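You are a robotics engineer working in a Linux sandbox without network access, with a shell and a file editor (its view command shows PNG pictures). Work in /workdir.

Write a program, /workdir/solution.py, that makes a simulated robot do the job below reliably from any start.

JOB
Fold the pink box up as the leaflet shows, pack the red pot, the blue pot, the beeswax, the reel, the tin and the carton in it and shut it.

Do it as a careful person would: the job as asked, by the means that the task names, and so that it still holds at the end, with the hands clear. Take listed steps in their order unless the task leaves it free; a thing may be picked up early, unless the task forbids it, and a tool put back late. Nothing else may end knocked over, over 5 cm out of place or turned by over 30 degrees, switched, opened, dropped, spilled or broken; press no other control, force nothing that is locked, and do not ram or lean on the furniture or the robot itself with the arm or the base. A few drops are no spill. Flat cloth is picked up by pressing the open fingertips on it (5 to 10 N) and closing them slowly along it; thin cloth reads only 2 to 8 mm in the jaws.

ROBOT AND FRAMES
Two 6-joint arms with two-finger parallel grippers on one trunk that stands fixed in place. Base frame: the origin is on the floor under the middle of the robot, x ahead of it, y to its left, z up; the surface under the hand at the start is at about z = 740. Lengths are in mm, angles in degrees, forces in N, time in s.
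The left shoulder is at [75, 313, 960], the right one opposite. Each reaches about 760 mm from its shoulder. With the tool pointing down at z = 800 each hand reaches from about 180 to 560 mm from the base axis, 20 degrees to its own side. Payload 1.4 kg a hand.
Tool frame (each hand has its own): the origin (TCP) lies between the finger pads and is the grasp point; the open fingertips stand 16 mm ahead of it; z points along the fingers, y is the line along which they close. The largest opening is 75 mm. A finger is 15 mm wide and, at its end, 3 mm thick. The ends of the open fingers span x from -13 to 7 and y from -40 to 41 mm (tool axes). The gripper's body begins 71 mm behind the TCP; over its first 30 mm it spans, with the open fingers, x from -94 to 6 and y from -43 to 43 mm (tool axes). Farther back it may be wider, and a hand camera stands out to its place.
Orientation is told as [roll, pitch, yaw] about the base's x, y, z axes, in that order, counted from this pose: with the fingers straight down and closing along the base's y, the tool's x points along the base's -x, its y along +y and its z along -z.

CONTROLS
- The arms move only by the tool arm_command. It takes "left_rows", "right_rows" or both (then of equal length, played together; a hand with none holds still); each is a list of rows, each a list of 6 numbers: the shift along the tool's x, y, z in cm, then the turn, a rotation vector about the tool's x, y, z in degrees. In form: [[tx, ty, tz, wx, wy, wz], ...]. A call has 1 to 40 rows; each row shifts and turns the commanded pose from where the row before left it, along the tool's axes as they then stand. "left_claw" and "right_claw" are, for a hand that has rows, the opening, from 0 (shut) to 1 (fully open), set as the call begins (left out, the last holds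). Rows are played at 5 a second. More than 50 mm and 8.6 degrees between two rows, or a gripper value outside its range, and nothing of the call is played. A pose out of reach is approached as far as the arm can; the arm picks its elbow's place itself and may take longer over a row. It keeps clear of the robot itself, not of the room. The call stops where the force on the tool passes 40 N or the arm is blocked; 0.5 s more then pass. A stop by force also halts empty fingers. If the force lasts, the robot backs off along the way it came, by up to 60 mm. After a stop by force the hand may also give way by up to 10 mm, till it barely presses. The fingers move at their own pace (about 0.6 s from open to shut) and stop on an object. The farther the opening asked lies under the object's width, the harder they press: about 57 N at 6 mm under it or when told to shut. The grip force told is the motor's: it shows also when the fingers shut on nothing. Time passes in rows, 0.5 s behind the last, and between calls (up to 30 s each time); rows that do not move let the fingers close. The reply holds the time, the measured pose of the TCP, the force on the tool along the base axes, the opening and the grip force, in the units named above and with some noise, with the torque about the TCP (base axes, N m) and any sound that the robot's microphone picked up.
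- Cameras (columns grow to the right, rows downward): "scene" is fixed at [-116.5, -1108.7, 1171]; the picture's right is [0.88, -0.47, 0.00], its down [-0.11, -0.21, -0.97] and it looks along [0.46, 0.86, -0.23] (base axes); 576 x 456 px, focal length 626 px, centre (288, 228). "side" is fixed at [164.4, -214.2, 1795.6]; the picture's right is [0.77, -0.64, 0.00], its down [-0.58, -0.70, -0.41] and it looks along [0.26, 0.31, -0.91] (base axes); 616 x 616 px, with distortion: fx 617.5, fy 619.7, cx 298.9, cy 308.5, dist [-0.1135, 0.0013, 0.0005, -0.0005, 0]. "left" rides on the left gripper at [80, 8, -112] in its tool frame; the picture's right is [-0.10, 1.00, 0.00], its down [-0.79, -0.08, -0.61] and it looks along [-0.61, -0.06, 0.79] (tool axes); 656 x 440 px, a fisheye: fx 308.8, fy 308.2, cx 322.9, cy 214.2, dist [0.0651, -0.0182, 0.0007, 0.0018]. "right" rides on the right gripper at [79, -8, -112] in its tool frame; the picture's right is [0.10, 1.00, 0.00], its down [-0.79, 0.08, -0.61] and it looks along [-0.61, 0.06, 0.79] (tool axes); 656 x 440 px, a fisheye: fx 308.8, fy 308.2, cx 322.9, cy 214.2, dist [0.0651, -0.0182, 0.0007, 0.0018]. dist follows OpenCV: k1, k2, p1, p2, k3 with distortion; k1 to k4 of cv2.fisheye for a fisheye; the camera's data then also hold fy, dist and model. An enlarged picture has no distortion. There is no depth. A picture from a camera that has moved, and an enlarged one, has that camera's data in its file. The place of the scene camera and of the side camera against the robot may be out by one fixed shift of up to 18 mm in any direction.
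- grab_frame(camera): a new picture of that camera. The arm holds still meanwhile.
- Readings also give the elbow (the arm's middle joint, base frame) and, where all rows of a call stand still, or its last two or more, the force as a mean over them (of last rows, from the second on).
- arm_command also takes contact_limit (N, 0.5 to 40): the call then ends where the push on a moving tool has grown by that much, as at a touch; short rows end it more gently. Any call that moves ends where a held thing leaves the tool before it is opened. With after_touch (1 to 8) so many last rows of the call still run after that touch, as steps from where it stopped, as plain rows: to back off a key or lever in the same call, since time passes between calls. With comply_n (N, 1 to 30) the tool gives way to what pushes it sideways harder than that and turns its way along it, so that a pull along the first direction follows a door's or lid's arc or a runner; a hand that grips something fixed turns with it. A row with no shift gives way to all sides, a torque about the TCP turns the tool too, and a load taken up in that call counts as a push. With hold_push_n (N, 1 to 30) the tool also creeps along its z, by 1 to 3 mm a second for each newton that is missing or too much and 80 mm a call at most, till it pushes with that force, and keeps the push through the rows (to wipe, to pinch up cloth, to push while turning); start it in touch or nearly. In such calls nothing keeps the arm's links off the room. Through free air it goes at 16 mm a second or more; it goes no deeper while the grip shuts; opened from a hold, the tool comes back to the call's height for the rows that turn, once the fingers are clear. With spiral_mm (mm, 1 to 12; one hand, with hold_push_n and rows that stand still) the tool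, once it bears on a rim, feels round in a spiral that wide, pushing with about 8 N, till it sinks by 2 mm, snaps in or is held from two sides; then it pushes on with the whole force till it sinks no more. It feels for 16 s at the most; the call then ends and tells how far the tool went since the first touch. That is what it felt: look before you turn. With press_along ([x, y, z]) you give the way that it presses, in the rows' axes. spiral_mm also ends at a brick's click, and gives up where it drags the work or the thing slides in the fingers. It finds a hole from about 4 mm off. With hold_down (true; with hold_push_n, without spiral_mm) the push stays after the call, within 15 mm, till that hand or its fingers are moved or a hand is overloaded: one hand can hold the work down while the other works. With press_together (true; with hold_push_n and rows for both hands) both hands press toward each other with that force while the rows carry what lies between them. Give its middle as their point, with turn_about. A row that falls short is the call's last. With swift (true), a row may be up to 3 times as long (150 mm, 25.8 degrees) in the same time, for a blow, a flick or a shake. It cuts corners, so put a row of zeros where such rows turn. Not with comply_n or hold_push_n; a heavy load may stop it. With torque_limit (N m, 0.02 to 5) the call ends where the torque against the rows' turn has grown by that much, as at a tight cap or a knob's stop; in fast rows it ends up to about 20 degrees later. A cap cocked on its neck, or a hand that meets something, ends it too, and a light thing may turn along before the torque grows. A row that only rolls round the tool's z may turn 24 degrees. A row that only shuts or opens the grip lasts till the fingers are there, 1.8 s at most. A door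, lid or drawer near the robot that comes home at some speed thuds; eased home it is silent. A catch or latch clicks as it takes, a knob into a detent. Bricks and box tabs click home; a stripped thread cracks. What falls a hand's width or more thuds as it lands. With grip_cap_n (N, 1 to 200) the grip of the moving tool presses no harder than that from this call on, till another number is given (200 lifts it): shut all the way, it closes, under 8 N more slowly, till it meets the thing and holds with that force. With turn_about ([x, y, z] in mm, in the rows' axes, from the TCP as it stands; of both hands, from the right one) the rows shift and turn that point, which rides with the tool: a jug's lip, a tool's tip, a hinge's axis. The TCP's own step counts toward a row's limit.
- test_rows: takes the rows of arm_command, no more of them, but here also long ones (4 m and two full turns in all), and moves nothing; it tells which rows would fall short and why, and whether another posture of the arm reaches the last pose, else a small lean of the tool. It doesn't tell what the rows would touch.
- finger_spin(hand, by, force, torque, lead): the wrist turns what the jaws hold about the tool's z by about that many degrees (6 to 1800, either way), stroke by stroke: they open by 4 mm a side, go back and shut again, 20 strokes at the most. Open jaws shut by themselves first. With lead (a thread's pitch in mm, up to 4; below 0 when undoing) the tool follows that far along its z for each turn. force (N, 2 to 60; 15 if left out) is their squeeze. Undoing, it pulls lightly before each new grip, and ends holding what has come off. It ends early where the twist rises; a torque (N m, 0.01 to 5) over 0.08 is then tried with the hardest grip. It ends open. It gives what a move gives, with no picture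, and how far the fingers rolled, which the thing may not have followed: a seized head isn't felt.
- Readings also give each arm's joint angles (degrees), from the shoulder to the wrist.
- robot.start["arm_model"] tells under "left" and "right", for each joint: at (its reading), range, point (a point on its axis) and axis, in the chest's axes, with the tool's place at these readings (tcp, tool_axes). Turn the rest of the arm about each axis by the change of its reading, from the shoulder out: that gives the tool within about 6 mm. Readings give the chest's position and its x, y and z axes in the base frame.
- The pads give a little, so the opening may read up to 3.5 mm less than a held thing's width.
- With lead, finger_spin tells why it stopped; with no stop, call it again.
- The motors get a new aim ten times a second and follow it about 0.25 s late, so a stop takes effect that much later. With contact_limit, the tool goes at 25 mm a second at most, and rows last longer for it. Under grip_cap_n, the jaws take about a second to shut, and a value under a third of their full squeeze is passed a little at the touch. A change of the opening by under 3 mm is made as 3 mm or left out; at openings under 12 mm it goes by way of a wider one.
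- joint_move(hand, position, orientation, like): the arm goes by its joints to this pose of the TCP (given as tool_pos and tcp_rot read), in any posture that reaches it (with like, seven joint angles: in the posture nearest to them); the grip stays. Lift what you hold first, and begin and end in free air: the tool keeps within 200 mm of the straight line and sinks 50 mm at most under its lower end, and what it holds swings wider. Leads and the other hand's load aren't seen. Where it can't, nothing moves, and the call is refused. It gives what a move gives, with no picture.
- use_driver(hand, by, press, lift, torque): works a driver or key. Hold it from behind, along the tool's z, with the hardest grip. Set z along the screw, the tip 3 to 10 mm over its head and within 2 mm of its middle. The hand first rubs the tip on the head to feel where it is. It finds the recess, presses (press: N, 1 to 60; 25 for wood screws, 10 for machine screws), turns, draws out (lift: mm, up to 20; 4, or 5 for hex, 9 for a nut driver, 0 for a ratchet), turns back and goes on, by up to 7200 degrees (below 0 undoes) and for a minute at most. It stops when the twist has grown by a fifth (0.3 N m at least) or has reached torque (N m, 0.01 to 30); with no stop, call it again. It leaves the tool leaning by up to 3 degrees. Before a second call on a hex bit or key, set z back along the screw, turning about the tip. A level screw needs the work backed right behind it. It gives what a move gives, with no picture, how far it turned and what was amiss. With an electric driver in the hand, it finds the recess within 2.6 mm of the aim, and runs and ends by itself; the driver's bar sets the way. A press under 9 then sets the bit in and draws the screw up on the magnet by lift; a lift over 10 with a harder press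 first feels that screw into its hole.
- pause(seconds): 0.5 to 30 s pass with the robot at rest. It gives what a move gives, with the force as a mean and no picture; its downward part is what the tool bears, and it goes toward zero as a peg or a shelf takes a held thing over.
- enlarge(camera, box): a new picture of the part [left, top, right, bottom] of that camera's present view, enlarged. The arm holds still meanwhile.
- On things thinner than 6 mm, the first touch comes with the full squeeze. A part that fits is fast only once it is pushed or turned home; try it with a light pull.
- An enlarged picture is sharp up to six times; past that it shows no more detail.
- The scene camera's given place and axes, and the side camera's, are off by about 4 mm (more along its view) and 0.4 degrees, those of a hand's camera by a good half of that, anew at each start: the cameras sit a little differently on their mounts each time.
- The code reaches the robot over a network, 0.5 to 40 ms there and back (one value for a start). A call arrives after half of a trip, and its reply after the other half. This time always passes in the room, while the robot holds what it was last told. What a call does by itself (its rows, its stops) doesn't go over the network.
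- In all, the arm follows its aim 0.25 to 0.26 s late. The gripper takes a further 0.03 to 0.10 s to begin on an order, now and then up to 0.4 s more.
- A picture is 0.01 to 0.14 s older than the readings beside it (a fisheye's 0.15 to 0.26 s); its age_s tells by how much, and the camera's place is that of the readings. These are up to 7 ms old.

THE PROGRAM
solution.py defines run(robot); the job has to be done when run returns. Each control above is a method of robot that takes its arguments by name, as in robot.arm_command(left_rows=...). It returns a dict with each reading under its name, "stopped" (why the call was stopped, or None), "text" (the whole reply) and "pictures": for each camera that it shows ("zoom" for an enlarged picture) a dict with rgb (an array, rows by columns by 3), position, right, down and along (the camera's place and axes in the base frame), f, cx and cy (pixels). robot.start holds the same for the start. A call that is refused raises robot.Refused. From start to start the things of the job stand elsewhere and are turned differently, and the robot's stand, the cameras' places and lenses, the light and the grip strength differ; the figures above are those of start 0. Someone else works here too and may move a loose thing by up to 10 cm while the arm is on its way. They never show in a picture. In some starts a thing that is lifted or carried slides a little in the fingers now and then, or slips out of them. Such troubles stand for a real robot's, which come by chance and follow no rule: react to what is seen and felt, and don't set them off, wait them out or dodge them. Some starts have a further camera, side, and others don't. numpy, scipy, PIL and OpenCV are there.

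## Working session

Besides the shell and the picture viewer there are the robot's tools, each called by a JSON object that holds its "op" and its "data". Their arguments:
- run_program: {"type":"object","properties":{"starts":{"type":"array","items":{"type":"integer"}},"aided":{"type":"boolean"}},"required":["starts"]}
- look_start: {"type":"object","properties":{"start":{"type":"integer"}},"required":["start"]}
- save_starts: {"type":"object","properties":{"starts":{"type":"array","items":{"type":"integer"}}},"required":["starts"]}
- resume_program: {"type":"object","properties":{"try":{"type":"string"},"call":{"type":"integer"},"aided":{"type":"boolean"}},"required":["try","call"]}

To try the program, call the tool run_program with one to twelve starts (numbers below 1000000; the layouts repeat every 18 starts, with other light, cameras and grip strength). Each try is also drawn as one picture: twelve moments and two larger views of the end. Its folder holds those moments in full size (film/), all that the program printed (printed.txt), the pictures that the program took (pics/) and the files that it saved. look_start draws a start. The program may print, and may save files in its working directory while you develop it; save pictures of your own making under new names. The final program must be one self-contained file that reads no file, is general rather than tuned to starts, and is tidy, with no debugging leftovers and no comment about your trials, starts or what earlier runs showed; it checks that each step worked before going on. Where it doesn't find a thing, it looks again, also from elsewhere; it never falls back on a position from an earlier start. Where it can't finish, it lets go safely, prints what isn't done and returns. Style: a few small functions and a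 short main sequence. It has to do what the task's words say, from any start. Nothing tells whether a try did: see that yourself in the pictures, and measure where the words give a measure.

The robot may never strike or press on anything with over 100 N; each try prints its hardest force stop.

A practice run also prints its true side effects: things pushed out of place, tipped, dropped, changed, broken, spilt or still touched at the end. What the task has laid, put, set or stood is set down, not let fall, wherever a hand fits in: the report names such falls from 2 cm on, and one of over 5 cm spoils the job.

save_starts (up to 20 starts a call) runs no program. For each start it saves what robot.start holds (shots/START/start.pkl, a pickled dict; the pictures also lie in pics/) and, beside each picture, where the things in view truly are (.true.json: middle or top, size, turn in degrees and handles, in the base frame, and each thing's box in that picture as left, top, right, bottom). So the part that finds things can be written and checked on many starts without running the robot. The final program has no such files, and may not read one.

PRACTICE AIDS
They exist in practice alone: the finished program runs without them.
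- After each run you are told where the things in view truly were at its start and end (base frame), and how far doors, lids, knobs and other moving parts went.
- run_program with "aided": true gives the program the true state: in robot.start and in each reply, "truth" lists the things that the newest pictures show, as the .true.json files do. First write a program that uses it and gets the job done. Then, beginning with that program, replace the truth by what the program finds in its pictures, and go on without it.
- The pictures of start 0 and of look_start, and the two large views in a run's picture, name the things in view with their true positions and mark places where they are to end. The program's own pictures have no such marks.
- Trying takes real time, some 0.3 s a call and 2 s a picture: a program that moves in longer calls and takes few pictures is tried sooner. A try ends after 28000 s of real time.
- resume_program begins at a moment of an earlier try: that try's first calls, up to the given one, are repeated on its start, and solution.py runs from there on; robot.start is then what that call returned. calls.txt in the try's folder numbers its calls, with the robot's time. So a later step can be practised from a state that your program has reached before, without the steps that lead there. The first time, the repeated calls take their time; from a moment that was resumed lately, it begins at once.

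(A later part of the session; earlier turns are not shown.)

```bash
cd /workdir && cat dev/c_box.py dev/d_dev.py
```

```text
CARD = 3.0


def mirrored(half):
    return half + [(-u, v) for u, v in half[::-1]]


def blank():
    """The blank's panels: parent, a point on the crease, its axis, the outline and the outline's creased sides."""
    panels = {
        'base': (None, (0, 0), (1, 0), mirrored([(76.5, 81.5), (76.5, -81.5)]), {0, 1, 2, 3}),
        'front': ('base', (0, -81.5), (-1, 0), mirrored([(78, -81.5), (78, -129.5)]), {1, 3}),
        'top': ('front', (0, -129.5), (-1, 0), mirrored([(73.4, -129.5), (73.4, -135.5)]), {1, 3}),
        'inner': ('top', (0, -135.5), (-1, 0), mirrored([(73.2, -135.5), (71, -182.7), (57.5, -182.7), (57.5, -185.7), (26, -185.7), (26, -182.7)]), {11}),
        'back': ('base', (0, 81.5), (1, 0), mirrored([(76.5, 129.5), (76.5, 81.5)]), {1, 3}),
        'lid': ('back', (0, 129.5), (1, 0), mirrored([(72.2, 283), (72.2, 129.5)]), {0, 1, 2, 3}),
        'flap': ('lid', (0, 283), (1, 0), mirrored([(55.7, 322.6), (67.5, 283)]), {1}),
    }
    for s, n in ((1, '+'), (-1, '-')):
        for name, parent, point, axis, outline, creased in (
                ('side', 'base', (76.5, 0), (0, -s), [(76.5, 78.7), (124.3, 78.7), (124.3, -78.5), (76.5, -78.5)], {0, 2, 3}),
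                ('fear', 'side' + n, (0, -78.5), (-1, 0), [(79.7, -78.5), (122.7, -78.5), (122.7, -118.7), (112.8, -138), (79.7, -138)], {0}),
                ('bear', 'side' + n, (0, 78.7), (1, 0), [(79.7, 78.7), (122.7, 78.7), (122.7, 113.6), (112.6, 134), (79.7, 134)], {0}),
                ('wing', 'lid', (72.2, 0), (0, -s), [(72.2, 276), (112.2, 261), (112.2, 180.4), (106.4, 168), (98, 155), (89.6, 144), (83, 139), (72.2, 136.7)], {7})):
            panels[name + n] = (parent, (s * point[0], point[1]), axis, [(s * u, v) for u, v in outline], creased)
    return panels


PANELS = blank()
NAMES = list(PANELS)
SLOTS = [[(s * 23.8, -72.9), (s * 60.3, -72.9), (s * 60.3, -77.5), (s * 23.8, -77.5)] for s in (1, -1)]


def panel_poses(angles):
    out = {'base': np.eye(4)}
    for n, (parent, point, axis, _, _) in PANELS.items():
        if parent:
            out[n] = out[parent] @ about(np.array([*point, CARD / 2]), np.array([*axis, 0]) * angles.get(n, 0.0))
    return out


def cut_edges(spacing=4.0):
    """Points on the cut edges of the flat blank, with outward normals and their panel's number."""
    out = []
    shapes = [(i, p[3], p[4], 1) for i, p in enumerate(PANELS.values())] + [(0, s, (), -1) for s in SLOTS]
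    for i, outline, creased, sign in shapes:
        P = np.array(outline, float)
        sign *= np.sign(cv2.contourArea(P.astype(np.float32), True))
        for j, (a, b) in enumerate(zip(P, np.roll(P, -1, 0))):
            length = np.linalg.norm(b - a)
            if j not in creased and length > 4:
                t, k = (b - a) / length, max(1, int((length - 2) / spacing))
                out += [[*(a + t * (1 + (m + 0.5) / k * (length - 2))), sign * t[1], -sign * t[0], i] for m in range(k)]
    out = np.array(out)
    zero = np.zeros((len(out), 1))
    return np.hstack([out[:, :2], zero]), np.hstack([out[:, 2:4], zero]), out[:, 4].astype(int)


EDGE_P, EDGE_N, EDGE_PANEL = cut_edges()


def inside(outline, P):
    A = np.array(outline, float)
    B = np.roll(A, -1, 0)
    x, y = P[:, :1], P[:, 1:2]
    cross = ((A[:, 1] > y) != (B[:, 1] > y)) & (x < A[:, 0] + (y - A[:, 1]) * (B[:, 0] - A[:, 0]) / (B[:, 1] - A[:, 1] + 1e-9))
    return cross.sum(1) % 2 == 1


class View:
    """A picture made ready for finding the border of pink card."""

    def __init__(self, pic):
        self.pic = pic
        f = pic['rgb'].astype(np.float32)
        self.pink = np.dstack([f[..., 0] + f[..., 2] - 2 * f[..., 1], f.mean(2)])
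        dark = (cv2.GaussianBlur(f, (0, 0), 1.5).max(2) < 75).astype(np.uint8)
        self.dark = cv2.dilate(cv2.morphologyEx(dark, cv2.MORPH_OPEN, np.ones((9, 9), np.uint8)), np.ones((9, 9), np.uint8))

    def border(self, q, n, reach):
        s = np.arange(-reach - 3, reach + 3.01, 0.5)
        g = (q[:, None] + n[:, None] * s[None, :, None] - 0.5).astype(np.float32)
        m, light = cv2.remap(self.pink, g[..., 0], g[..., 1], cv2.INTER_LINEAR).transpose(2, 0, 1)
        d = np.zeros_like(m)
        d[:, 2:-2] = m[:, :-4] + m[:, 1:-3] - m[:, 3:-1] - m[:, 4:]
        score = d * (np.roll(m / (light + 8), 5, 1) > 0.2) * np.exp(-0.5 * (s / reach) ** 2)
        i, k = np.arange(len(q)), score[:, 6:-6].argmax(1) + 6
        w = np.maximum(np.stack([d[i, k + j] for j in range(-3, 4)], 1) - 0.3 * d[i, k][:, None], 0)
        found = q + n * (s[k] + 0.5 * (w @ np.arange(-3, 4)) / (w.sum(1) + 1e-6))[:, None]
        ok = (score[i, k] > 0.45 * np.maximum(m[i, k - 5], 15)) & self.free(found)
        return found, ok

    def free(self, q):
        H, W = self.dark.shape
        ok = (q[:, 0] > 4) & (q[:, 0] < W - 4) & (q[:, 1] > 4) & (q[:, 1] < H - 4)
        ok[ok] = self.dark[q[ok, 1].astype(int), q[ok, 0].astype(int)] == 0
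        return ok

    def match(self, C, angles, reach):
        """Edge points of the model (C: the camera in the box's frame) paired with pixels."""
        poses = panel_poses(angles)
        T = np.array([poses[n] for n in NAMES])
        eye = np.array([apply(inv(t), C[:3, 3]) for t in T])
        P = EDGE_P + np.outer(eye[EDGE_PANEL, 2] > CARD / 2, [0, 0, CARD])
        X, N = place(T, P, EDGE_PANEL), np.einsum('nij,nj->ni', T[EDGE_PANEL, :3, :3], EDGE_N)
        sight = eye[EDGE_PANEL] - P
        seen = np.abs(sight[:, 2]) > 0.1 * np.linalg.norm(sight, axis=1)
        for i, n in enumerate(NAMES):
            L = apply(inv(T[i]), X)
            t = (CARD / 2 - L[:, 2]) / (eye[i, 2] - L[:, 2])
            seen &= ~((t > 0) & (t < 1) & (EDGE_PANEL != i) & inside(PANELS[n][3], L + t[:, None] * (eye[i] - L)))
        K = inv(C)
        q = project(self.pic, apply(K, X))
        seen &= self.free(q) & (apply(K, X)[:, 2] > 10)
        k = np.flatnonzero(seen)
        if not len(k):
            return P[k], k, q[k], q[k], k
        t = project(self.pic, apply(K, X[k] + np.cross(N[k], T[EDGE_PANEL[k], :3, 2]))) - q[k]
        n = t[:, ::-1] * [-1, 1] / np.linalg.norm(t, axis=1)[:, None]
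        n *= np.sign(((project(self.pic, apply(K, X[k] + N[k])) - q[k]) * n).sum(1))[:, None]
        found, ok = self.border(q[k], n, reach)
        return P[k][ok], EDGE_PANEL[k][ok], found[ok], n[ok], EDGE_PANEL[k]

    def misfit(self, C, T, matched):
        P, panel, found, n, _ = matched
        return ((project(self.pic, apply(inv(C), place(T, P, panel))) - found) * n).sum(1)


def place(T, P, panel):
    return np.einsum('nij,nj->ni', T[panel, :3, :3], P) + T[panel, :3, 3]


def stack(angles):
    poses = panel_poses(angles)
    return np.array([poses[n] for n in NAMES])


def nudge(x):
    return pose(x[:3], rotv(x[3:6]))


def fit_flat(view, C):
    """The camera's pose against the flat blank, from a rough one."""
    T = stack({})
    for reach in (40, 30, 20, 12, 8, 5, 3, 3):
        m = view.match(C, {}, reach)
        s = least_squares(lambda x: np.r_[view.misfit(C @ nudge(x), T, m), x / [6, 6, 6, 4, 4, 4] * reach / 8],
                          np.zeros(6), loss='cauchy', f_scale=max(0.5, reach / 6), max_nfev=12)
        C = C @ nudge(s.x)
    return C, m, s.fun[:-6]


import pickle, sys
np.set_printoptions(suppress=True, precision=1, linewidth=170)
LOG = open('log.txt', 'w', buffering=1)
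SHORT = {'left side': 'side-', 'right side': 'side+', 'left front ear': 'fear-', 'right front ear': 'fear+', 'left back ear': 'bear-', 'right back ear': 'bear+',
         'left lid wing': 'wing-', 'right lid wing': 'wing+', 'front wall': 'front', 'wall top': 'top', 'inner wall': 'inner', 'back wall': 'back', 'lid': 'lid', 'lid flap': 'flap'}


def print(*a):
    LOG.write(' '.join(str(x) for x in a) + '\n')


def truth(r):
    t = {x['name']: x for x in r.get('truth', [])}
    b = t.get('pink box')
    return (b and (*b['centre'], b['yaw'], b['tilt'])), {SHORT[k[9:]]: v['now'] for k, v in t.items() if k[9:] in SHORT}


def true_box(r):
    b = truth(r)[0]
    return flat_pose(b[0], b[1], b[3])


def tip_pose(p, yaw, lean=(0, 0), at=(0, 0, TIP)):
    """lean: where the fingers point, as degrees toward +x and +y."""
    R = rotv([lean[1], -lean[0], 0]) @ rpy(0, 0, yaw)
    return pose(np.asarray(p, float) - R @ at, R)


def rnd(x):
    return '(' + ','.join(f'{v:.0f}' for v in x) + ')'


def report(bot, tag, B, hands=HANDS):
    s = f'{tag}'
    for h in hands:
        a = bot.arms[h]
        n, g = apply(inv(B) @ a.now, [0, 0, TIP]), apply(inv(B) @ a.goal, [0, 0, TIP])
        s += f' {h[0]} {rnd(n)} d{rnd(n - g)} e{rnd(B[:3, :3].T @ vec(a.now[:3, :3] @ a.goal[:3, :3].T) * 10)} F{rnd(-B[:3, :3].T @ a.force)} o{a.opening:.0f}'
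    b, ang = truth(bot.reply)
    old = getattr(bot, 'angles', {})
    print(s, '|', b and [round(b[i]) for i in (0, 1, 2, 3)], ' '.join(f'{k}={v:.1f}' for k, v in sorted(ang.items()) if abs(v - old.get(k, 0)) > 1.5 or k in getattr(bot, 'watch', ())), *heard(bot))


def heard(bot):
    return [l for l in bot.reply['text'].splitlines() if 'sound' in l or 'hear' in l or 'click' in l]


def full(bot):
    a = truth(snap(bot, bot.box, 'scene', 45, (-65, -60, 35)))[1]
    a.update(truth(snap(bot, bot.box, 'side', 45, (65, -60, 35)))[1])
    print('      ', ' '.join(f'{k}={v:.1f}' for k, v in sorted(a.items()) if abs(v) > .5))


def snap(bot, B, cam='side', w=170, at=(0, 0, 20)):
    p = bot.robot.start['pictures'].get(cam) or bot.cams[cam]
    c = apply(inv(cam_pose(p)) @ B, at)
    q, r = project(p, c), w / c[2] * p['f']
    H, W = p['rgb'].shape[:2]
    return bot.robot.enlarge(camera=cam, box=[int(max(0, q[0] - r)), int(max(0, q[1] - r)), int(min(W, q[0] + r)), int(min(H, q[1] + r))])


def quick_cal(bot):
    B = true_box(bot.robot.start)
    c = B[:2, 3]
    bot.swing(left=pose([260, 400, 960], DOWN), right=pose([260, -400, 960], DOWN), left_claw=0, right_claw=0)
    shots = {h: [] for h in HANDS}
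    bot.anchor('left'); bot.anchor('right')
    for yaw, lean, p in ((30, (0, 0), (300, 130, 880)), (100, (0, -20), (290, 110, 810)), (0, (20, 0), (420, 130, 800)), (70, (15, -15), (430, 110, 860)), (50, (25, 15), (350, 170, 810))):
        bot.swing(**{h: tip_pose([p[0], s * p[1] + c[1] * .5, p[2]], -s * yaw, (lean[0], s * lean[1])) for h, s in zip(HANDS, (1, -1))}, hold=1)
        for h in HANDS:
            arm = bot.arms[h]
            v = View(bot.picture(h))
            C, m, r = fit_flat(v, inv(B) @ arm.now @ arm.mount)
            shots[h].append((arm.q, C))
    for h in HANDS:
        arm, mount = bot.arms[h], bot.arms[h].mount

        def f(x):
            arm.offset, arm.mount = x[:6], mount @ nudge(x[6:])
            D = [inv(arm.true(q) @ arm.mount) @ B @ C for q, C in shots[h]]
            return np.r_[np.ravel([np.r_[d[:3, 3], 4 * vec(d[:3, :3])] for d in D]), x[:6] / 2, x[6:9] / 2, x[9:] / .25]
        s = least_squares(f, np.zeros(12))
        print(h, s.x, np.sqrt((f(s.x)[:-12] ** 2).mean()).round(2))
    return B


class Counted:
    def __init__(self, robot, n=0, start=None):
        self.r, self.n, self.start = robot, n, start or robot.start

    def __getattr__(self, k):
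        def call(**kw):
            self.n += 1
            return getattr(self.r, k)(**kw)
        return call


def checkpoint(bot, name):
    bot.take(bot.robot.pause(seconds=0.5))
    keep = {k: v for k, v in bot.__dict__.items() if k not in ('robot', 'arms') and not hasattr(v, '__dict__')}
    pickle.dump((bot.robot.n, bot.robot.start, {h: a.__dict__ for h, a in bot.arms.items()}, keep), open(f'ck_{name}.pkl', 'wb'))
    print('CHECKPOINT', name, bot.robot.n)


def resume(robot, run, name):
    import glob
    n, start, arms, keep = pickle.load(open(glob.glob(f'/workdir/runs/{run}*/ck_{name}.pkl')[0], 'rb'))
    bot = Bot(Counted(robot, n, start))
    bot.__dict__.update(keep)
    for h in HANDS:
        bot.arms[h].__dict__.update(arms[h])
    bot.take(robot.start)
    return bot
```

```bash
cd /workdir && cat dev/f_sk.py
```

```text
HOME = (380.0, -40.0)


def turned(a, b, angle):
    return a * cos(angle) + b * sin(angle)


def named(kind, s):
    return kind + '+-'[int(s < 0)]


def look(bot):
    if not hasattr(bot, 'angles'):
        bot.angles = dict.fromkeys(NAMES, 0.0)
    for cam, at in (('side', (0, 0, 20)), ('side', (0, 110, 20)), ('side', (0, -110, 20)), ('side', (0, 230, 20)), ('side', (90, 0, 20)), ('side', (-90, 0, 20))):
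        r = snap(bot, bot.box, cam, 25, at)
        b, a = truth(r)
        bot.angles.update(a)
        if b:
            bot.box, where = true_box(r), b
    b = where
    print('   look', f"t={bot.reply['time_s']:.0f}", b, ' '.join(f'{k}={v:.0f}' for k, v in bot.angles.items() if abs(v) > .5))


def finger(bot, tip, line, up, camera, half=0.0, force=(0, 0, 0)):
    """A waypoint in the box's frame: the fingertip `half` along the closing line lies at tip and exerts force."""
    R = bot.box[:3, :3]
    F = R @ np.asarray(force, float)
    return bot.box @ tool_at(tip - line * half, line, up, camera), np.r_[F, np.cross(R @ line * half, F)]


def move(bot, h, way, opening=None, **options):
    if opening is not None:
        options[h + '_claw'] = float(np.clip(opening / 75, 0, 1))
    ok = bot.go(**{h: way}, **options)
    if not ok and bot.held and bot.held[0] != h:
        bot.go(**{bot.held[0]: (bot.arms[bot.held[0]].now, bot.held[1][1])})
    return ok


def track(bot, h, way, tag='', most=5):
    """Follow waypoints against a resistance that is only roughly known, making up for the arm's lag as it shows."""
    arm, more = bot.arms[h], np.zeros(6)
    for T, push in way:
        move(bot, h, (T, push + more), step=8)
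        report(bot, f'  {tag} {rnd(bot.box[:3, :3].T @ (push + more)[:3])}', bot.box, [h])
        more[:3] += 0.7 * (arm.load - (push + more)[:3])
        more *= min(1, most / (np.linalg.norm(more) + 1e-6))


def reach(bot, h, way, opening=None, **options):
    if opening is not None:
        options[h + '_claw'] = float(np.clip(opening / 75, 0, 1))
    ok = bot.swing(**{h: way[0]}, **options)
    bot.anchor(h)
    return ok


def own(bot, h):
    """The box's axis that points to this hand's side."""
    return V if h == bot.back else -V


def near(bot):
    return -U * np.sign(bot.box[0, 0])


def hold(bot, h, v, lean=30, press=20, u=0):
    up = turned(UP, own(bot, h), lean)
    at = lambda z, f=0: finger(bot, np.array([u, v, z]), V, up, near(bot), 0, -f * UP)
    reach(bot, h, at(100), 0)
    move(bot, h, [at(15), at(3), at(3, press)], step=20, hold=1)
    report(bot, 'hold', bot.box, [h])
    bot.held = h, at(3, press)


def let_go(bot, h, height=100):
    arm, bot.held = bot.arms[h], None
    T = pose([0, 0, 3]) @ arm.now
    move(bot, h, [T, pose([0, 0, height]) @ T], step=25)


def park(bot, h):
    s = 1 if h == 'left' else -1
    reach(bot, h, (pose([300, 340 * s, 900], DOWN),))


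def drag(bot, press=9):
    look(bot)
    goal = flat_pose(HOME[0], HOME[1] * (1 if bot.back == 'left' else -1), 0 if bot.back == 'left' else 180)
    start = bot.box
    spots = {bot.front: -40 * near(bot) + [0, -108, 3], bot.back: -40 * near(bot) + [0, 240, 3]}
    ups = {h: unit(np.r_[-0.25 * unit((apply(start, p) - bot.arms[h].points[0])[:2]), 1]) for h, p in spots.items()}
    def at(h, B, z=0, f=0, pull=np.zeros(3)):
        return tool_at(apply(B, spots[h] + z * UP), V, ups[h], -U), -f * UP + pull
    bot.swing(**{h: at(h, start, 60)[0] for h in HANDS}, left_claw=0, right_claw=0)
    ways = {}
    for h in HANDS:
        pull = 0.37 * press * unit(apply(goal, spots[h]) - apply(start, spots[h]))
        ways[h] = [at(h, start, 10), at(h, start), at(h, start, 0, press), at(h, start, 0, press, pull)]
        ways[h] += [at(h, blend(start, goal, t), 0, press, pull) for t in (0.25, 0.5, 0.75, 1)] + [at(h, goal, 0, press)]
    bot.go(**ways, step=12)
    report(bot, 'dragged', goal)
    bot.go(**{h: [pose([0, 0, 3]) @ bot.arms[h].now, pose([0, 0, 80]) @ bot.arms[h].now] for h in HANDS})
    report(bot, 'off', goal)


class Crease:
    """A crease of a panel that lies on the table, in the box's frame."""

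    def __init__(self, names, h, point, out, width, camera, roll=40, tilt=0):
        self.names, self.h, self.out, self.width, self.camera, self.roll, self.tilt = names, h, out, width, camera, roll, tilt
        self.point = np.array([*point, 0.0])

    def angle(self, bot):
        return sum(bot.angles[n] for n in self.names)


def pry(bot, c, press=20):
    """One finger stands inside the crease, the other presses the panel's edge and lifts it."""
    arm, angle = bot.arms[c.h], c.angle(bot)
    inside = 7 + angle / 4
    span = inside + c.width * cos(angle)

    def at(w, roll, f=press, lift=0, share=0):
        line, tilt = turned(c.out, UP, roll), c.tilt * max(0, roll - 20) / 28
        foot = c.point - inside * c.out + (CARD + lift + 4 * sin(tilt)) * UP
        return finger(bot, foot + share * w * line, line, turned(turned(UP, -c.out, roll), c.camera, tilt), c.camera, (share - 0.5) * w, -f * UP)

    wide = min(75, span + 10)
    reach(bot, c.h, at(wide, 8, 0, 70), wide, grip_cap_n=200)
    move(bot, c.h, [at(wide, 0, 0, 45), at(wide, -3.5, 0, 8), at(wide, -3.5, 4, 0, 0.3), at(wide, -3.5, press, 0, 0.3)], step=20)
    move(bot, c.h, at(span - 2, -3.5, press, 0, 0.3), 0, hold=4, grip_cap_n=14)
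    report(bot, 'pry', bot.box, [c.h])
    for roll in np.arange(1, 4) * c.roll / 3:
        move(bot, c.h, at(arm.opening - 1, roll), turn=2.5)
        report(bot, f'rolled {roll:.0f}', bot.box, [c.h])
        if arm.opening < c.width / 2:
            break
    move(bot, c.h, at(arm.opening, roll / 3, 10), turn=5)
    move(bot, c.h, at(0.5 * (arm.opening + wide), roll / 3, 8), wide, grip_cap_n=200)
    move(bot, c.h, [at(wide, roll / 6, 3), at(wide, 0, 0, 10), at(wide, 2, 0, 45), at(wide, 8, 0, 70)])


def sweep(bot, c, peak, press):
    """Bring a panel that stands off the table up and over with one finger, and press its crease."""
    angle, r = c.angle(bot), c.width - 9

    def at(x, z, f=(0, 0)):
        return finger(bot, c.point + x * c.out + z * UP, c.out, turned(UP, c.camera, 10), c.camera, 37.5, f[0] * c.out + f[1] * UP)

    def on(t, f):
        if t < 90:
            return at(c.width * cos(t) + 1.5 * sin(t), max(3, c.width * sin(t) - 9), (-f, 0))
        return at(r * cos(t) + 1.5 * sin(t), 1.5 + r * sin(t) - 1.5 * cos(t), (-f * sin(t), f * cos(t)))

    x = c.width * cos(angle) + 13
    reach(bot, c.h, at(x, 75), 75, grip_cap_n=200)
    move(bot, c.h, [at(x, max(3, c.width * sin(angle) - 12)), on(angle, 0)], step=15)
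    report(bot, 'at', bot.box, [c.h])
    track(bot, c.h, [on(t, min(1.5 + t / 38, (t - angle) / 8)) for t in (35, 55, 75, 95, 112, 126, 138) if angle + 5 < t <= peak], 'sweep')
    if not press:
        return move(bot, c.h, [on(70, 0), on(40, 0), at(45, 80)], step=15)
    move(bot, c.h, (on(peak, 0)[0], at(0, 0, (-0.15 * press, -press))[1]), hold=1)
    report(bot, f'f={press}', bot.box, [c.h])
    move(bot, c.h, [on(peak - 10, 3), on(125, 1), on(105, 0), at(6, c.width), at(12, 80)], step=15)


def crease(bot, c, goal, peak, press):
    for _ in range(6):
        look(bot)
        angle = c.angle(bot)
        if angle > goal:
            return
        if angle < 12:
            pry(bot, c)
        else:
            sweep(bot, c, peak, press)
            peak, press = peak + 4, press + 4


def creases(bot):
    f, b = bot.front, bot.back
    sides = [Crease([named('side', s)], f, (76.5 * s, -45), s * U, 48, -V, 42, 22 * (s < 0)) for s in (1, -1)]
    wings = [Crease([named('wing', s)], b, (72.2 * s, 222), s * U, 40, V, 44, 12 * (s < 0)) for s in (1, -1)]
    flap = Crease(['flap'], b, (0, 283), V, 39.6, near(bot), 38)
    inner = Crease(['top', 'inner'], f, (0, -129.5), -V, 53.2, near(bot), 28)
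    return sides, wings, flap, inner


def fold_sides(bot):
    hold(bot, bot.back, 62, u=-15)
    for c in creases(bot)[0]:
        crease(bot, c, 88, 152, 19)
    let_go(bot, bot.back)


def on_panel(bot, name, spot, up, camera, lift=0, **angles):
    """The tool's pose with the fingers on both faces of a panel, given on the flat blank."""
    T = panel_poses({**bot.angles, **angles})[name]
    R = T[:3, :3]
    return bot.box @ tool_at(apply(T, [*spot, CARD / 2]) + lift * R @ up, R[:, 2], R @ up, R @ camera)


def reaches(bot, h, T, margin=6):
    return bot.arms[h].posture(T, margin) is not None


def turn_in(bot, h, name, spot, up, camera, peak):
    """Take a panel by its faces and turn it about its crease, which lies along the fingers."""
    at = lambda angle, lift=0: on_panel(bot, name, spot, up, camera, lift, **{name: angle})
    angle, rest = bot.angles[name], 0.6 * (peak - 20)
    first = next((t for t in angle + np.arange(0, 70, 5) if reaches(bot, h, at(t)) and reaches(bot, h, at(t, 45))), angle)
    askew = lambda lift: pose(at(angle, lift)[:3, 3], at(first)[:3, :3])
    reach(bot, h, (askew(45),), 30 + (first - angle) / 4, grip_cap_n=200)
    move(bot, h, [askew(0), at(first)], step=15)
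    move(bot, h, at(first), 0, hold=3)
    report(bot, f'pinched {first:.0f}', bot.box, [h])
    for a, b in ((first, peak), (peak, rest)):
        move(bot, h, [at(t) for t in np.linspace(a, b, int(abs(b - a) / 6) + 2)[1:]], hold=1)
        report(bot, f'turned {b:.0f}', bot.box, [h])
    move(bot, h, at(rest), 24, hold=1)
    move(bot, h, at(rest, 45), step=15)
    bot.angles[name] = rest


def set_ear(bot, h, kind, s):
    """Lead an ear on with one finger, then squeeze it against its side wall so that it stays square."""
    d, wide = own(bot, h), 56
    def at(angle, z=31, f=0):
        along, out = turned(d, -s * U, angle), turned(s * U, d, angle)
        tip = 76.5 * s * U + 78.6 * d + 41 * along + np.interp(angle, (90, 135), (7, 3)) * out + z * UP
        return finger(bot, tip, s * U, turned(UP, d, 25), d, -wide / 2, -f * out)
    angle = bot.angles[named(kind, s)]
    reach(bot, h, at(angle - 22, 85), wide, grip_cap_n=200)
    move(bot, h, [at(angle - 22), at(angle)] + [at(t, f=1.2) for t in range(90, 136, 15)], step=12, hold=1)
    report(bot, 'led', bot.box, [h])
    move(bot, h, at(135), 0, hold=5)
    report(bot, 'squeezed', bot.box, [h])
    move(bot, h, at(135), wide, hold=2, grip_cap_n=200)
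    move(bot, h, [at(t) for t in (120, 105, 90, 75)] + [at(75, 85)], step=15)


def fold_ears(bot):
    for kind, h, other, d in (('fear', bot.front, bot.back, -1), ('bear', bot.back, bot.front, 1)):
        park(bot, h)
        hold(bot, other, -d * 112)
        for s in (1, -1):
            look(bot)
            far = s * U @ near(bot) < 0
            turn_in(bot, h, named(kind, s), (s * 107, d * 120), s * U, d * V * (1 if far else -1), 145)
            set_ear(bot, h, kind, s)
        park(bot, h)
        let_go(bot, other)
    look(bot)


def raise_front(bot, h, camera):
    """Slide the lower finger under the front and stand the front wall up."""
    def at(x, z, f=(0, 0), lean=50):
        return finger(bot, np.array([0, -81.5 - x, z]), turned(V, UP, lean), turned(UP, -V, lean), camera, -37.5, [0, f[0], f[1]])
    reach(bot, h, at(116, 60, lean=45), 75, grip_cap_n=200)
    move(bot, h, [at(114, 6), at(112, 1, (0, -5)), at(101, 1, (2, -5)), at(90, 1, (2, -4))], step=10, hold=1)
    report(bot, 'edge', bot.box, [h])
    for w in (at(84, 25, (1, 1)), at(60, 35, (1, 1)), at(32, 37, (1.5, 1.5), 45), at(10, 40, (3, 1), 45)):
        move(bot, h, w, step=8)
        report(bot, 'front', bot.box, [h])
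    move(bot, h, [at(35, 45, lean=45), at(125, 60, lean=45)], step=12)
    report(bot, 'front rest', bot.box, [h])


def roll_front(bot, h, camera):
    """With one finger behind the front wall, press the inner wall down and squeeze its tabs into the slots."""
    def at(a, b, f=(0, 0)):
        A, B = (np.array([0, -81.5 + p[0], p[1]]) for p in (a, b))
        line = unit(A - B)
        return finger(bot, (A + B) / 2, line, np.cross(U, line), camera, 0, [0, *f]), np.linalg.norm(A - B)
    def on(front, total, r=35):
        T = panel_poses({'front': front, 'top': total / 2, 'inner': total / 2})['inner']
        return apply(T, [0, -135.5 - r, 0])[1:] + [81.5, 0]
    front, total = bot.angles['front'], bot.angles['top'] + bot.angles['inner']
    pair = lambda a, f=(0, 0): at(a, a - [39, 39], f)
    first = on(front, total)
    reach(bot, h, pair(first + [-45, 20])[0], 55, grip_cap_n=200)
    move(bot, h, [pair(first - [30, 0])[0], pair(first)[0]], step=15)
    report(bot, 'touch', bot.box, [h])
    for a, f in ((on(65, total + 8), (0.5, 0)), (on(83, total + 18), (1.5, -0.5)), (on(83, 45), (1, -2)), (on(80, 70), (0, -4))):
        move(bot, h, pair(a, f)[0], step=8)
        report(bot, 'up', bot.box, [h])
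    for a, t, f in ((82, 90, (-1, -5)), (82, 105, (-1.5, -5)), (84, 120, (-1.5, -5)), (86, 135, (-1.5, -5)), (88, 150, (-1.5, -5))):
        way, w = at(on(a, t, 37), (-1.5 - 20 * cos(a), 20), f)
        move(bot, h, way, w, turn=4, hold=1)
        report(bot, f'roll {t} w={w:.0f}', bot.box, [h])
    move(bot, h, at((20, 12), (-1.5, 12), (0, -2))[0], 21, hold=1)
    report(bot, 'low', bot.box, [h])
    move(bot, h, at((7.5, 12), (-1.5, 12), (0, -2))[0], 0, hold=4)
    report(bot, 'squeeze', bot.box, [h])
    move(bot, h, at((22, 14), (-8, 14))[0], 30, hold=2)
    report(bot, 'open', bot.box, [h])
    move(bot, h, at((22, 75), (-8, 75))[0], step=15)


def seat_front(bot, h):
    """Press on the top of the rolled wall till its tabs click home."""
    def on(z, f=0):
        return finger(bot, np.array([0, -77, z]), U, UP, -V, 0, [0, 0, -f])
    reach(bot, h, on(75), 60)
    move(bot, h, [on(54), on(52, 29)], hold=2, step=10)
    report(bot, 'seated', bot.box, [h])
    move(bot, h, [on(54), on(90)])


def fold_front(bot):
    park(bot, bot.front)
    hold(bot, bot.back, 20, 20)
    pry(bot, creases(bot)[3], 16)
    look(bot)
    raise_front(bot, bot.front, near(bot))
    look(bot)
    checkpoint(bot, 'raised')
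    if bot.angles['front'] < 35:
        return
    roll_front(bot, bot.front, near(bot))
    seat_front(bot, bot.front)
    park(bot, bot.front)
    let_go(bot, bot.back)
    park(bot, bot.back)
    look(bot)
```

```bash
cd /workdir && cat dev/g_lid.py dev/h_pack.py dev/e7.py; cat dev/dry.py dev/off.py; cat /tmp/t3.py
```

```text
def grip_front(bot, h):
    at = lambda z, f=0: finger(bot, np.array([0, -78.5, z]), V, UP, near(bot), 0, -f * UP)
    reach(bot, h, at(100), 28, grip_cap_n=200)
    move(bot, h, [at(60), at(27)], step=15)
    move(bot, h, at(27), 0, hold=3)
    move(bot, h, at(27, 6))
    bot.held = h, at(27, 6)
    report(bot, 'gripped', bot.box, [h])


def free_front(bot, h):
    at = lambda z: finger(bot, np.array([0, -78.5, z]), V, UP, near(bot))
    bot.held = None
    move(bot, h, at(27), 28, hold=2)
    move(bot, h, [at(62), finger(bot, np.array([0, -140, 70]), V, turned(UP, -V, 20), near(bot))], step=20)


def steer(bot, h, way, tries=3, within=1.5, most=5, more=None):
    """Follow waypoints against loads that are only roughly known, making up for the lag that shows."""
    arm, more = bot.arms[h], np.zeros(6) if more is None else more
    for T, push in way:
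        for i in range(tries):
            move(bot, h, (T, push + more), step=8)
            if gap(arm.now, T)[0] < within:
                break
            more = more + 0.7 * np.linalg.solve(arm.give(arm.aim), arm.aim - arm.q)
            more *= min(1, most / np.linalg.norm(more[:3]))
        report(bot, f'  steer {i} {rnd(bot.box[:3, :3].T @ (push + more)[:3] * 10)}', bot.box, [h])
    return more


def on_lid(back, lid, s, off=0.0):
    return apply(panel_poses({'back': back, 'lid': lid})['lid'], [0, 129.5 + s, -off])


def on_flap(back, lid, flap, r):
    return apply(panel_poses({'back': back, 'lid': lid, 'flap': flap})['flap'], [0, 283 + r, 0])


def raise_lid(bot, h):
    """Slide the shut fingers under the flap and push the lid up, and the back wall with it."""
    def at(tip, way, f=0.0):
        side = turned(V, near(bot), np.clip(95 - way, 0, 35))
        return finger(bot, tip, side, turned(UP, side, np.clip(150 - way, 0, 62)), near(bot), 0, f * turned(UP, -V, way))
    flap = bot.angles['flap']
    reach(bot, h, at(np.array([0, 335, 90]), 0), 0)
    move(bot, h, [at(np.array([0, 330, 12]), 0), at(np.array([0, 297, 7]), 0)], step=15)
    for b, l in ((8, 4), (16, 9)):
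        move(bot, h, at(on_flap(b, l, flap, 14), b + l, 0.5), step=10)
        report(bot, f'lift {b} {l}', bot.box, [h])
    for b, l, s in ((24, 14, 140), (36, 21, 130), (48, 27, 125), (60, 32, 115), (70, 36, 100)):
        move(bot, h, at(on_lid(b, l, s), b + l, b / 45), step=10)
        report(bot, f'push {b} {l}', bot.box, [h])


def shut_lid(bot, h, other):
    def top(lid, off=0.0, press=0.0, at=6, stop=0.0):
        line = turned(UP, -V, lid)
        return finger(bot, on_lid(90, lid, at, off), line, np.cross(line, U), near(bot), at - 37, -press * UP - stop * V)
    def ahead(v, z, f=0.0):
        return finger(bot, np.array([0, v, z]), V, turned(UP, -V, 25), near(bot), 0, f * V)
    def tuck(lid, flap, f):
        tip = on_flap(89, lid, flap, 39.6)
        return ahead(tip[1] - 2, tip[2] - 9, f)
    free_front(bot, other)
    move(bot, other, [finger(bot, np.array([0, -83 - x, 30]), V, turned(UP, -V, 45), near(bot)) for x in (40, 1)], 0, step=15)
    move(bot, h, finger(bot, on_lid(90, 45, 70), V, turned(UP, V, 30), near(bot), 0, 2.2 * turned(UP, -V, 135)), step=10)
    report(bot, 'over', bot.box, [h])
    move(bot, h, top(66, 10, 1.5, 68), 60, step=10)
    steer(bot, h, [top(66, 6, 1.5, 68)])
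    move(bot, h, [top(66, 0, 3, 30), top(66, 0, 10, 12, 1.5)], hold=1)
    report(bot, 'poised', bot.box, [h])
    checkpoint(bot, 'poised')
    move(bot, other, [finger(bot, np.array([0, -125, 35]), V, turned(UP, -V, 45), near(bot)), ahead(-115, 85)], step=15)
    more = steer(bot, other, [tuck(66, 42, 0)] + [tuck(*w) for w in ((66, 58, 2.5), (66, 70, 4), (67, 80, 4.5), (68, 88, 4.5), (70, 93, 4.5), (72, 96, 4.5))])
    for lid in (75, 79):
        move(bot, h, top(lid, 0, 10, 35, 1.5), hold=1)
        report(bot, f'pitched {lid}', bot.box)
    move(bot, other, [ahead(-76, 57), ahead(-120, 70)], step=10)
    report(bot, 'left', bot.box)
    for lid, f, at in ((84, 10, 35), (90, 10, 45), (90, 16, 60)):
        move(bot, h, top(lid, 0, f, at), hold=1)
        report(bot, f'push {lid}', bot.box, [h])
    checkpoint(bot, 'shut')
    move(bot, h, [pose([0, 0, 4]) @ bot.arms[h].now, pose([0, 30, 60]) @ bot.arms[h].now], step=10)
    report(bot, 'off', bot.box, [h])
    park(bot, h)
    park(bot, other)
    look(bot)
    bot.take(bot.robot.pause(seconds=20))
    look(bot)


# name: width between the jaws, height, place in the box
GOODS = {'red pot': (38, 22, (31, 47)), 'blue pot': (38, 22, (-30, 47)), 'beeswax': (37, 18, (-30, 1)),
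         'reel': (46, 20, (31, -1)), 'tin': (35, 19, (31, -45)), 'carton': (50, 21, (-30, -44))}
LEAN = 20


def heading(angle):
    return turned(U, V, angle)


def bearing(d):
    return np.degrees(np.arctan2(d[1], d[0]))


def clasp(spot, toward, lean, lift=0.0, back=0.0):
    """The tool's pose round a thing at spot, leaning toward its camera's side."""
    side = heading(toward)
    up = turned(UP, side, lean)
    tip = np.array([*spot[:2], TABLE + lift + 10]) + up * (back - 7.5 + 5.5 * sin(lean)) / cos(lean)
    return tool_at(tip, np.cross(UP, side), up, side)


def find(bot, name):
    t = next(x for x in bot.robot.start['truth'] if x['name'] == name)
    return bot.moved.get(name, (np.array(t['centre'][:2]), t['yaw']))


def choose_clasp(bot, name, spot, yaw):
    hands = sorted(HANDS, key=lambda h: np.linalg.norm(spot - bot.arms[h].points[0][:2]))
    for lean in (LEAN, 30, 38, 45):
        for h in hands:
            home = bearing(bot.arms[h].points[0][:2] - spot)
            step = {'carton': 180 if lean == LEAN else 90, 'beeswax': 60}.get(name)
            ways = yaw + 90 + np.arange(0, 360, step) if step else home + np.arange(-90, 91, 15)
            for toward in sorted(ways, key=lambda t: -cos(t - home)):
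                if reaches(bot, h, clasp(spot, toward, lean), 3) and reaches(bot, h, clasp(spot, toward, lean, back=70), 3):
                    return h, toward, lean
    raise Failed(f'the {name} is out of reach')


def pack(bot, name):
    width, height, place = GOODS[name]
    while True:
        spot, yaw = find(bot, name)
        h, toward, lean = choose_clasp(bot, name, spot, yaw)
        at = lambda z: clasp(spot, toward, lean, back=z)
        reach(bot, h, (at(70),), 75, grip_cap_n=200)
        move(bot, h, [at(30), at(0)], step=15)
        move(bot, h, at(0), 0, hold=5, grip_cap_n=20)
        held = bot.arms[h].opening
        report(bot, f'{name} {h} {toward:.0f} {lean}', bot.box, [h])
        if lean == LEAN:
            goal, to, floor = apply(bot.box, [*place, 0]), bearing(bot.box[:3, :3] @ own(bot, h)), CARD
        else:
            goal, floor = apply(bot.box, -40 * near(bot) + (370 if h == bot.back else -170) * V), 0
            to = bearing(bot.arms[h].points[0] - goal)
        on = lambda z: clasp(goal, to, lean, floor + z)
        move(bot, h, [at(62), on(62)], step=25)
        move(bot, h, [on(10), on(0)], step=12, hold=1)
        report(bot, 'down', bot.box, [h])
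        move(bot, h, on(0), held + 10, hold=2, grip_cap_n=200)
        move(bot, h, on(80), step=20)
        if lean == LEAN:
            return park(bot, h)
        bot.moved[name] = goal[:2], yaw + to - toward
def run(robot):
    bot = resume(robot, '062', 'upright')
    shut_lid(bot, 'left', 'right')
"""Dry run helpers: exec after solution.py's source; kinematics only."""
import pickle, builtins, os, re, json
os.chdir('/tmp')
exec(open('/workdir/solution.py').read())
_o=open('/workdir/dev/off.py').read(); exec(_o[_o.index('def start'):])
print=builtins.print
def report(*a): pass
def look(bot): pass
class Dry(Bot):
    def __init__(s,n=7,box=(380,-40,0),**angles):
        class R: start=globals()['start'](n)
        Bot.__init__(s,R)
        s.box,s.angles=flat_pose(*box),dict(dict.fromkeys(NAMES,0.0),**angles)
        s.front,s.back='right','left'
        s.reset()
    def reset(s): s.worst=dict(margin=99,plate=999,hands=999,off=0,rows=0)
    def play(s,paths,hold=0,**o):
        paths=s.split(paths)
        for h,p in paths.items():
            a=s.arms[h]
            if h+'_claw' in o: a.opening=max(o[h+'_claw']*75, 45 if o.get('grip_cap_n',200)<15 else 0)
            rows=a.rows(p)[0]
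            big=max(max(np.linalg.norm(r[:3])/5,np.linalg.norm(r[3:])/8.6) for r in rows)
            if big>1: print('ROW TOO LONG',big)
        for i in range(len(p)):
            for h,p in paths.items():
                a=s.arms[h]; a.aim,a.push=p[i]; a.q=a.aim.copy()
                q=a.q+a.offset; qc=q+a.give(q)@a.push
                w=s.worst
                w['margin']=min(w['margin'],np.minimum(qc-a.lo,a.hi-qc).min())
                w['plate']=min(w['plate'],plate_gap(body(a,q,a.opening)),plate_gap(body(a,qc,a.opening)))
                w['off']=max(w['off'],gap(a.chain(qc)[0],a.chain(q)[0])[0])
            L,R=[body(a,a.q,a.opening) for a in s.arms.values()]
            w['hands']=min(w['hands'],(np.linalg.norm(L[:,None,:3]-R[None,:,:3],axis=2)-L[:,None,3]-R[None,:,3]).min())
            w['rows']+=1
        return True
    def anchor(s,h): pass
    def test(s,tag,f,*a,**k):
        s.reset()
        try: f(s,*a,**k)
        except Failed as e: print('  FAILED',e)
        print(tag,{k:round(v) for k,v in s.worst.items()})
import pickle, json, sys
exec(open('/workdir/dev/a_base.py').read()); exec(open('/workdir/dev/b_arm.py').read()); exec(open('/workdir/dev/c_box.py').read())
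np.set_printoptions(suppress=True, precision=1, linewidth=170)
def start(n): return pickle.load(open(f'/workdir/shots/{n}/start.pkl','rb'))
def things(n):
    out={}
    import glob
    for f in glob.glob(f'/workdir/shots/{n}/pics/*.true.json'):
        d=json.load(open(f))
        for t in (d if isinstance(d,list) else d.get('things',d)): out.setdefault(t['name'],t)
    return out

def hand_points(w=0):
    P=[]
    for s in (1,-1):
        for x,t,z in ((5.5,1.7,16),(-5.5,1.7,16),(6,5,0),(-15,5,0),(6,6.5,-10),(-26,6.5,-10),(6,15,-34),(-48,15,-34),(6,24,-52),(-94,10,-55)):
            P.append((x,s*(w/2+t),z))
        P+=[(x,s*43,z) for x in (8,-94,-45) for z in (-71,-88)]
    P+=[(-44+29*np.cos(a),29*np.sin(a),z) for a in np.arange(8)*np.pi/4 for z in (-110,-150,-195)]
    P+=[(88+a,b,-118+c) for a in (-20,20) for b in (-25,25) for c in (-20,20)]
    return np.array(P,float)
def body(arm,q,w=0):
    """points with radii"""
    T,p,x=arm.chain(q)
    H=apply(T,hand_points(w))
    j5=p[4]+x[4]*((apply(T,[-44,0,-170])-p[4])@x[4])*0
    S=[(p[2]+t*(p[3]-p[2]),32) for t in np.linspace(0,1,7)]+[(p[4],35),(p[3],38)]
    return np.vstack([np.c_[H,np.zeros(len(H))],[[*a,r] for a,r in S]])
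def plate_gap(S):
    d=np.c_[S[:,0]-170, np.abs(S[:,1])-425, np.maximum(S[:,2]-885,0*S[:,2]-1e3)]
    out=np.linalg.norm(np.maximum(d,0),axis=1)+np.minimum(d.max(1),0)
    return (out-S[:,3]).min()
def ik(arm,T,seed=None):
    best=None
    for s in ([seed] if seed is not None else [])+[np.array([a,50,80,40,90,r],float) for a in (np.degrees(np.arctan2(T[1,3]-arm.points[0][1],T[0,3]-60)),) for r in (0,70,-70)]:
        q,e=arm.solve(T,s)
        if best is None or e<best[1]: best=(q,e)
        if e<.5: break
    q,e=best
    return q,(np.minimum(q-arm.lo,arm.hi-q).min() if e<.5 else -e)
def frame(y,z,tip):
    y,z=unit(y),unit(z)
    return pose(np.asarray(tip)-TIP*z,np.array([np.cross(y,z),y,z]).T)
exec(open('/workdir/dev/dry.py').read())
def checkpoint(*a): pass
b=Dry(7,(371,-58,0),**{'wing-':98,'wing+':95,'flap':50})
b.robot.pause=lambda **k: b.reply
b.test('park',park,'left')
b.test('grip',grip_front,'right'); b.test('raise',raise_lid,'left');  b.test('push',shut_lid,'left','right')
```

```bash
cd /workdir && ls pics | head -80; ls runs | tail -5; cat mont.py; cat shots/0/pics/000_scene.true.json | head -c 5000
```

```text
m1.png
r1.png
059_start7
060_start7
061_start7
062_start7
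063_start7
import sys,glob
from PIL import Image
d=sorted(glob.glob(f'runs/{sys.argv[1]}*'))[int(sys.argv[5]) if len(sys.argv)>5 else 0]
pat=sys.argv[2] if len(sys.argv)>2 else 'zoom'
fs=sorted(glob.glob(f'{d}/pics/*{pat}.png'))
if len(sys.argv)>3 and sys.argv[3]!='all': fs=eval(f'fs[{sys.argv[3]}]') if ':' in sys.argv[3] else [fs[int(i)] for i in sys.argv[3].split(',')]
w=int(sys.argv[4]) if len(sys.argv)>4 else 400
ims=[Image.open(f) for f in fs]; ims=[i.resize((w,int(i.height*w/i.width))) for i in ims]
c=min(len(ims),1650//w); h=max(i.height for i in ims)
W=Image.new('RGB',(w*c,h*((len(ims)+c-1)//c)))
for k,i in enumerate(ims): W.paste(i,(w*(k%c),h*(k//c)))
W.save('pics/m1.png'); print([f.split('/')[-1][:-4] for f in fs])
{"time_s": 0.0, "things": [{"name": "pink box", "centre": [386.0, -24.0, 741.0], "size": [153.0, 163.0, 3.0], "yaw": 5.0, "tilt": 0, "foot_top_z": [740.0, 743.0], "box": [208, 275, 314, 313]}, {"name": "red pot", "centre": [537.0, 235.0, 751.0], "size": [38.0, 38.0, 22.0], "yaw": -177.0, "tilt": 0, "foot_top_z": [740.0, 762.0], "box": [262, 242, 277, 254]}, {"name": "pink box inside", "top": [386.0, -22.0, 743.0], "size": [126.0, 126.0], "yaw": 5.0}, {"name": "blue pot", "centre": [512.0, 352.0, 751.0], "size": [38.0, 38.0, 22.0], "yaw": 20.0, "tilt": 0, "foot_top_z": [740.0, 762.0], "box": [233, 233, 248, 244]}, {"name": "beeswax", "centre": [591.0, -194.0, 749.0], "size": [35.0, 40.0, 18.0], "yaw": 19.0, "tilt": 0, "foot_top_z": [740.0, 758.0], "box": [384, 291, 402, 306]}, {"name": "reel", "centre": [608.0, 58.0, 750.0], "size": [46.0, 46.0, 20.0], "yaw": 126.0, "tilt": 0, "foot_top_z": [740.0, 760.0], "box": [321, 256, 342, 270]}, {"name": "tin", "centre": [535.0, 51.0, 749.0], "size": [35.0, 35.0, 19.0], "yaw": -180.0, "tilt": 0, "foot_top_z": [740.0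, 759.0], "box": [297, 262, 313, 275]}, {"name": "carton", "centre": [607.0, -77.0, 750.0], "size": [50.0, 34.0, 21.0], "yaw": 64.0, "tilt": 0, "foot_top_z": [740.0, 761.0], "box": [355, 271, 375, 288]}, {"name": "purple t-shirt", "centre": [447.0, 669.0, 765.0], "corners": [[552.0, 754.0, 744.0], [395.0, 778.0, 744.0], [383.0, 581.0, 748.0], [449.0, 550.0, 758.0]], "top_z": 814.0, "own_corners": [[380.0, 667.0, 742.0], [446.0, 644.0, 767.0], [424.0, 749.0, 741.0], [426.0, 591.0, 741.0]], "lies_open": 0.2, "neck": [517.0, 741.0, 741.0], "box": [166, 195, 204, 230]}, {"name": "teal peg bar", "centre": [436.0, -528.0, 753.0], "size": [99.0, 16.0, 26.0], "yaw": -87.0, "tilt": 0, "foot_top_z": [740.0, 766.0], "box": [423, 368, 485, 416]}, {"name": "pink peg bar", "centre": [486.0, -532.0, 753.0], "size": [99.0, 16.0, 26.0], "yaw": 88.0, "tilt": 0, "foot_top_z": [740.0, 766.0], "box": [454, 362, 513, 409]}, {"name": "pink box lid flap", "centre": [360.0, 277.0, 741.0], "handles": [[359.0, 290.0, 741.0]], "moves": "turns", "axis": [1.0, 0.09, 0.0], "pivot": [362.0, 258.0, 741.0], "now": 0.0, "shut_open": [90.0, 0.0], "box": [171, 251, 223, 263]}, {"name": "pink peg bar", "centre": [536.0, -528.0, 753.0], "size": [99.0, 16.0, 26.0], "yaw": -89.0, "tilt": 0, "foot_top_z": [740.0, 766.0], "box": [476, 354, 538, 398]}, {"name": "pink box inner wall", "centre": [400.0, -183.0, 741.0], "handles": [[401.0, -199.0, 741.0]], "moves": "turns", "axis": [-1.0, -0.09, 0.0], "pivot": [398.0, -159.0, 741.0], "now": 0.0, "shut_open": [90.0, 0.0], "box": [263, 305, 343, 331]}, {"name": "pink box left front ear", "centre": [295.0, -139.0, 741.0], "handles": [[307.0, -161.0, 741.0]], "moves": "turns", "axis": [-1.0, -0.09, 0.0], "pivot": [292.0, -110.0, 741.0], "now": -0.0, "shut_open": [90.0, 0.0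], "box": [223, 312, 260, 328]}, {"name": "pink box wall top", "centre": [398.0, -156.0, 741.0], "moves": "turns", "axis": [-1.0, -0.09, 0.0], "pivot": [397.0, -153.0, 741.0], "now": -0.0, "shut_open": [90.0, 0.0], "box": [261, 304, 328, 322]}]}
```

View /workdir/start0/pics/000_scene.png

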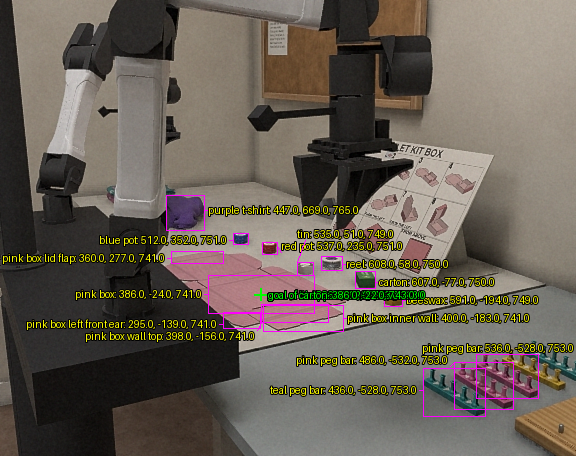

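```bash
cd /workdir && ls runs | head -70 | tr '\n' ' '; ls runs/001*/pics runs/002*/pics 2>/dev/null | head -60
```

```text
002_start1 003_start3 004_start0 005_start0 005_start5 006_start3 007_start0 008_start0 009_start0 010_start5 011_start12 012_start0 013_start0 014_start4 015_start4 016_start4 017_start4 018_start4 019_start4 020_start7 021_start7 022_start7 023_start7 024_start7 025_start7 026_start7 027_start7 028_start7 029_start7 030_start7 031_start7 032_start7 033_start7 034_start7 035_start7 036_start7 037_start7 038_start7 039_start7 040_start7 041_start7 042_start7 043_start7 044_start7 045_start7 046_start7 047_start7 048_start7 049_start7 050_start7 051_start7 052_start7 053_start7 054_start7 055_start7 056_start7 057_start7 058_start7 059_start7 060_start7 061_start7 062_start7 063_start7 runs/002_start1/pics:
000_left.json
000_left.png
000_right.json
000_right.png
000_scene.json
000_scene.png
000_side.json
000_side.png
001_zoom.json
001_zoom.png
002_zoom.json
002_zoom.png
003_zoom.json
003_zoom.png
004_zoom.json
004_zoom.png
005_zoom.json
005_zoom.png
006_zoom.json
006_zoom.png
```

```bash
cd /workdir && python3 mont.py 002 zoom all 540; cat runs/002_start1/calls.txt | head
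```

```text
['001_zoom', '002_zoom', '003_zoom', '004_zoom', '005_zoom', '006_zoom']
1 0.1 s enlarge
2 0.1 s enlarge
3 0.2 s enlarge
4 0.2 s enlarge
5 0.3 s enlarge
6 0.3 s enlarge
```

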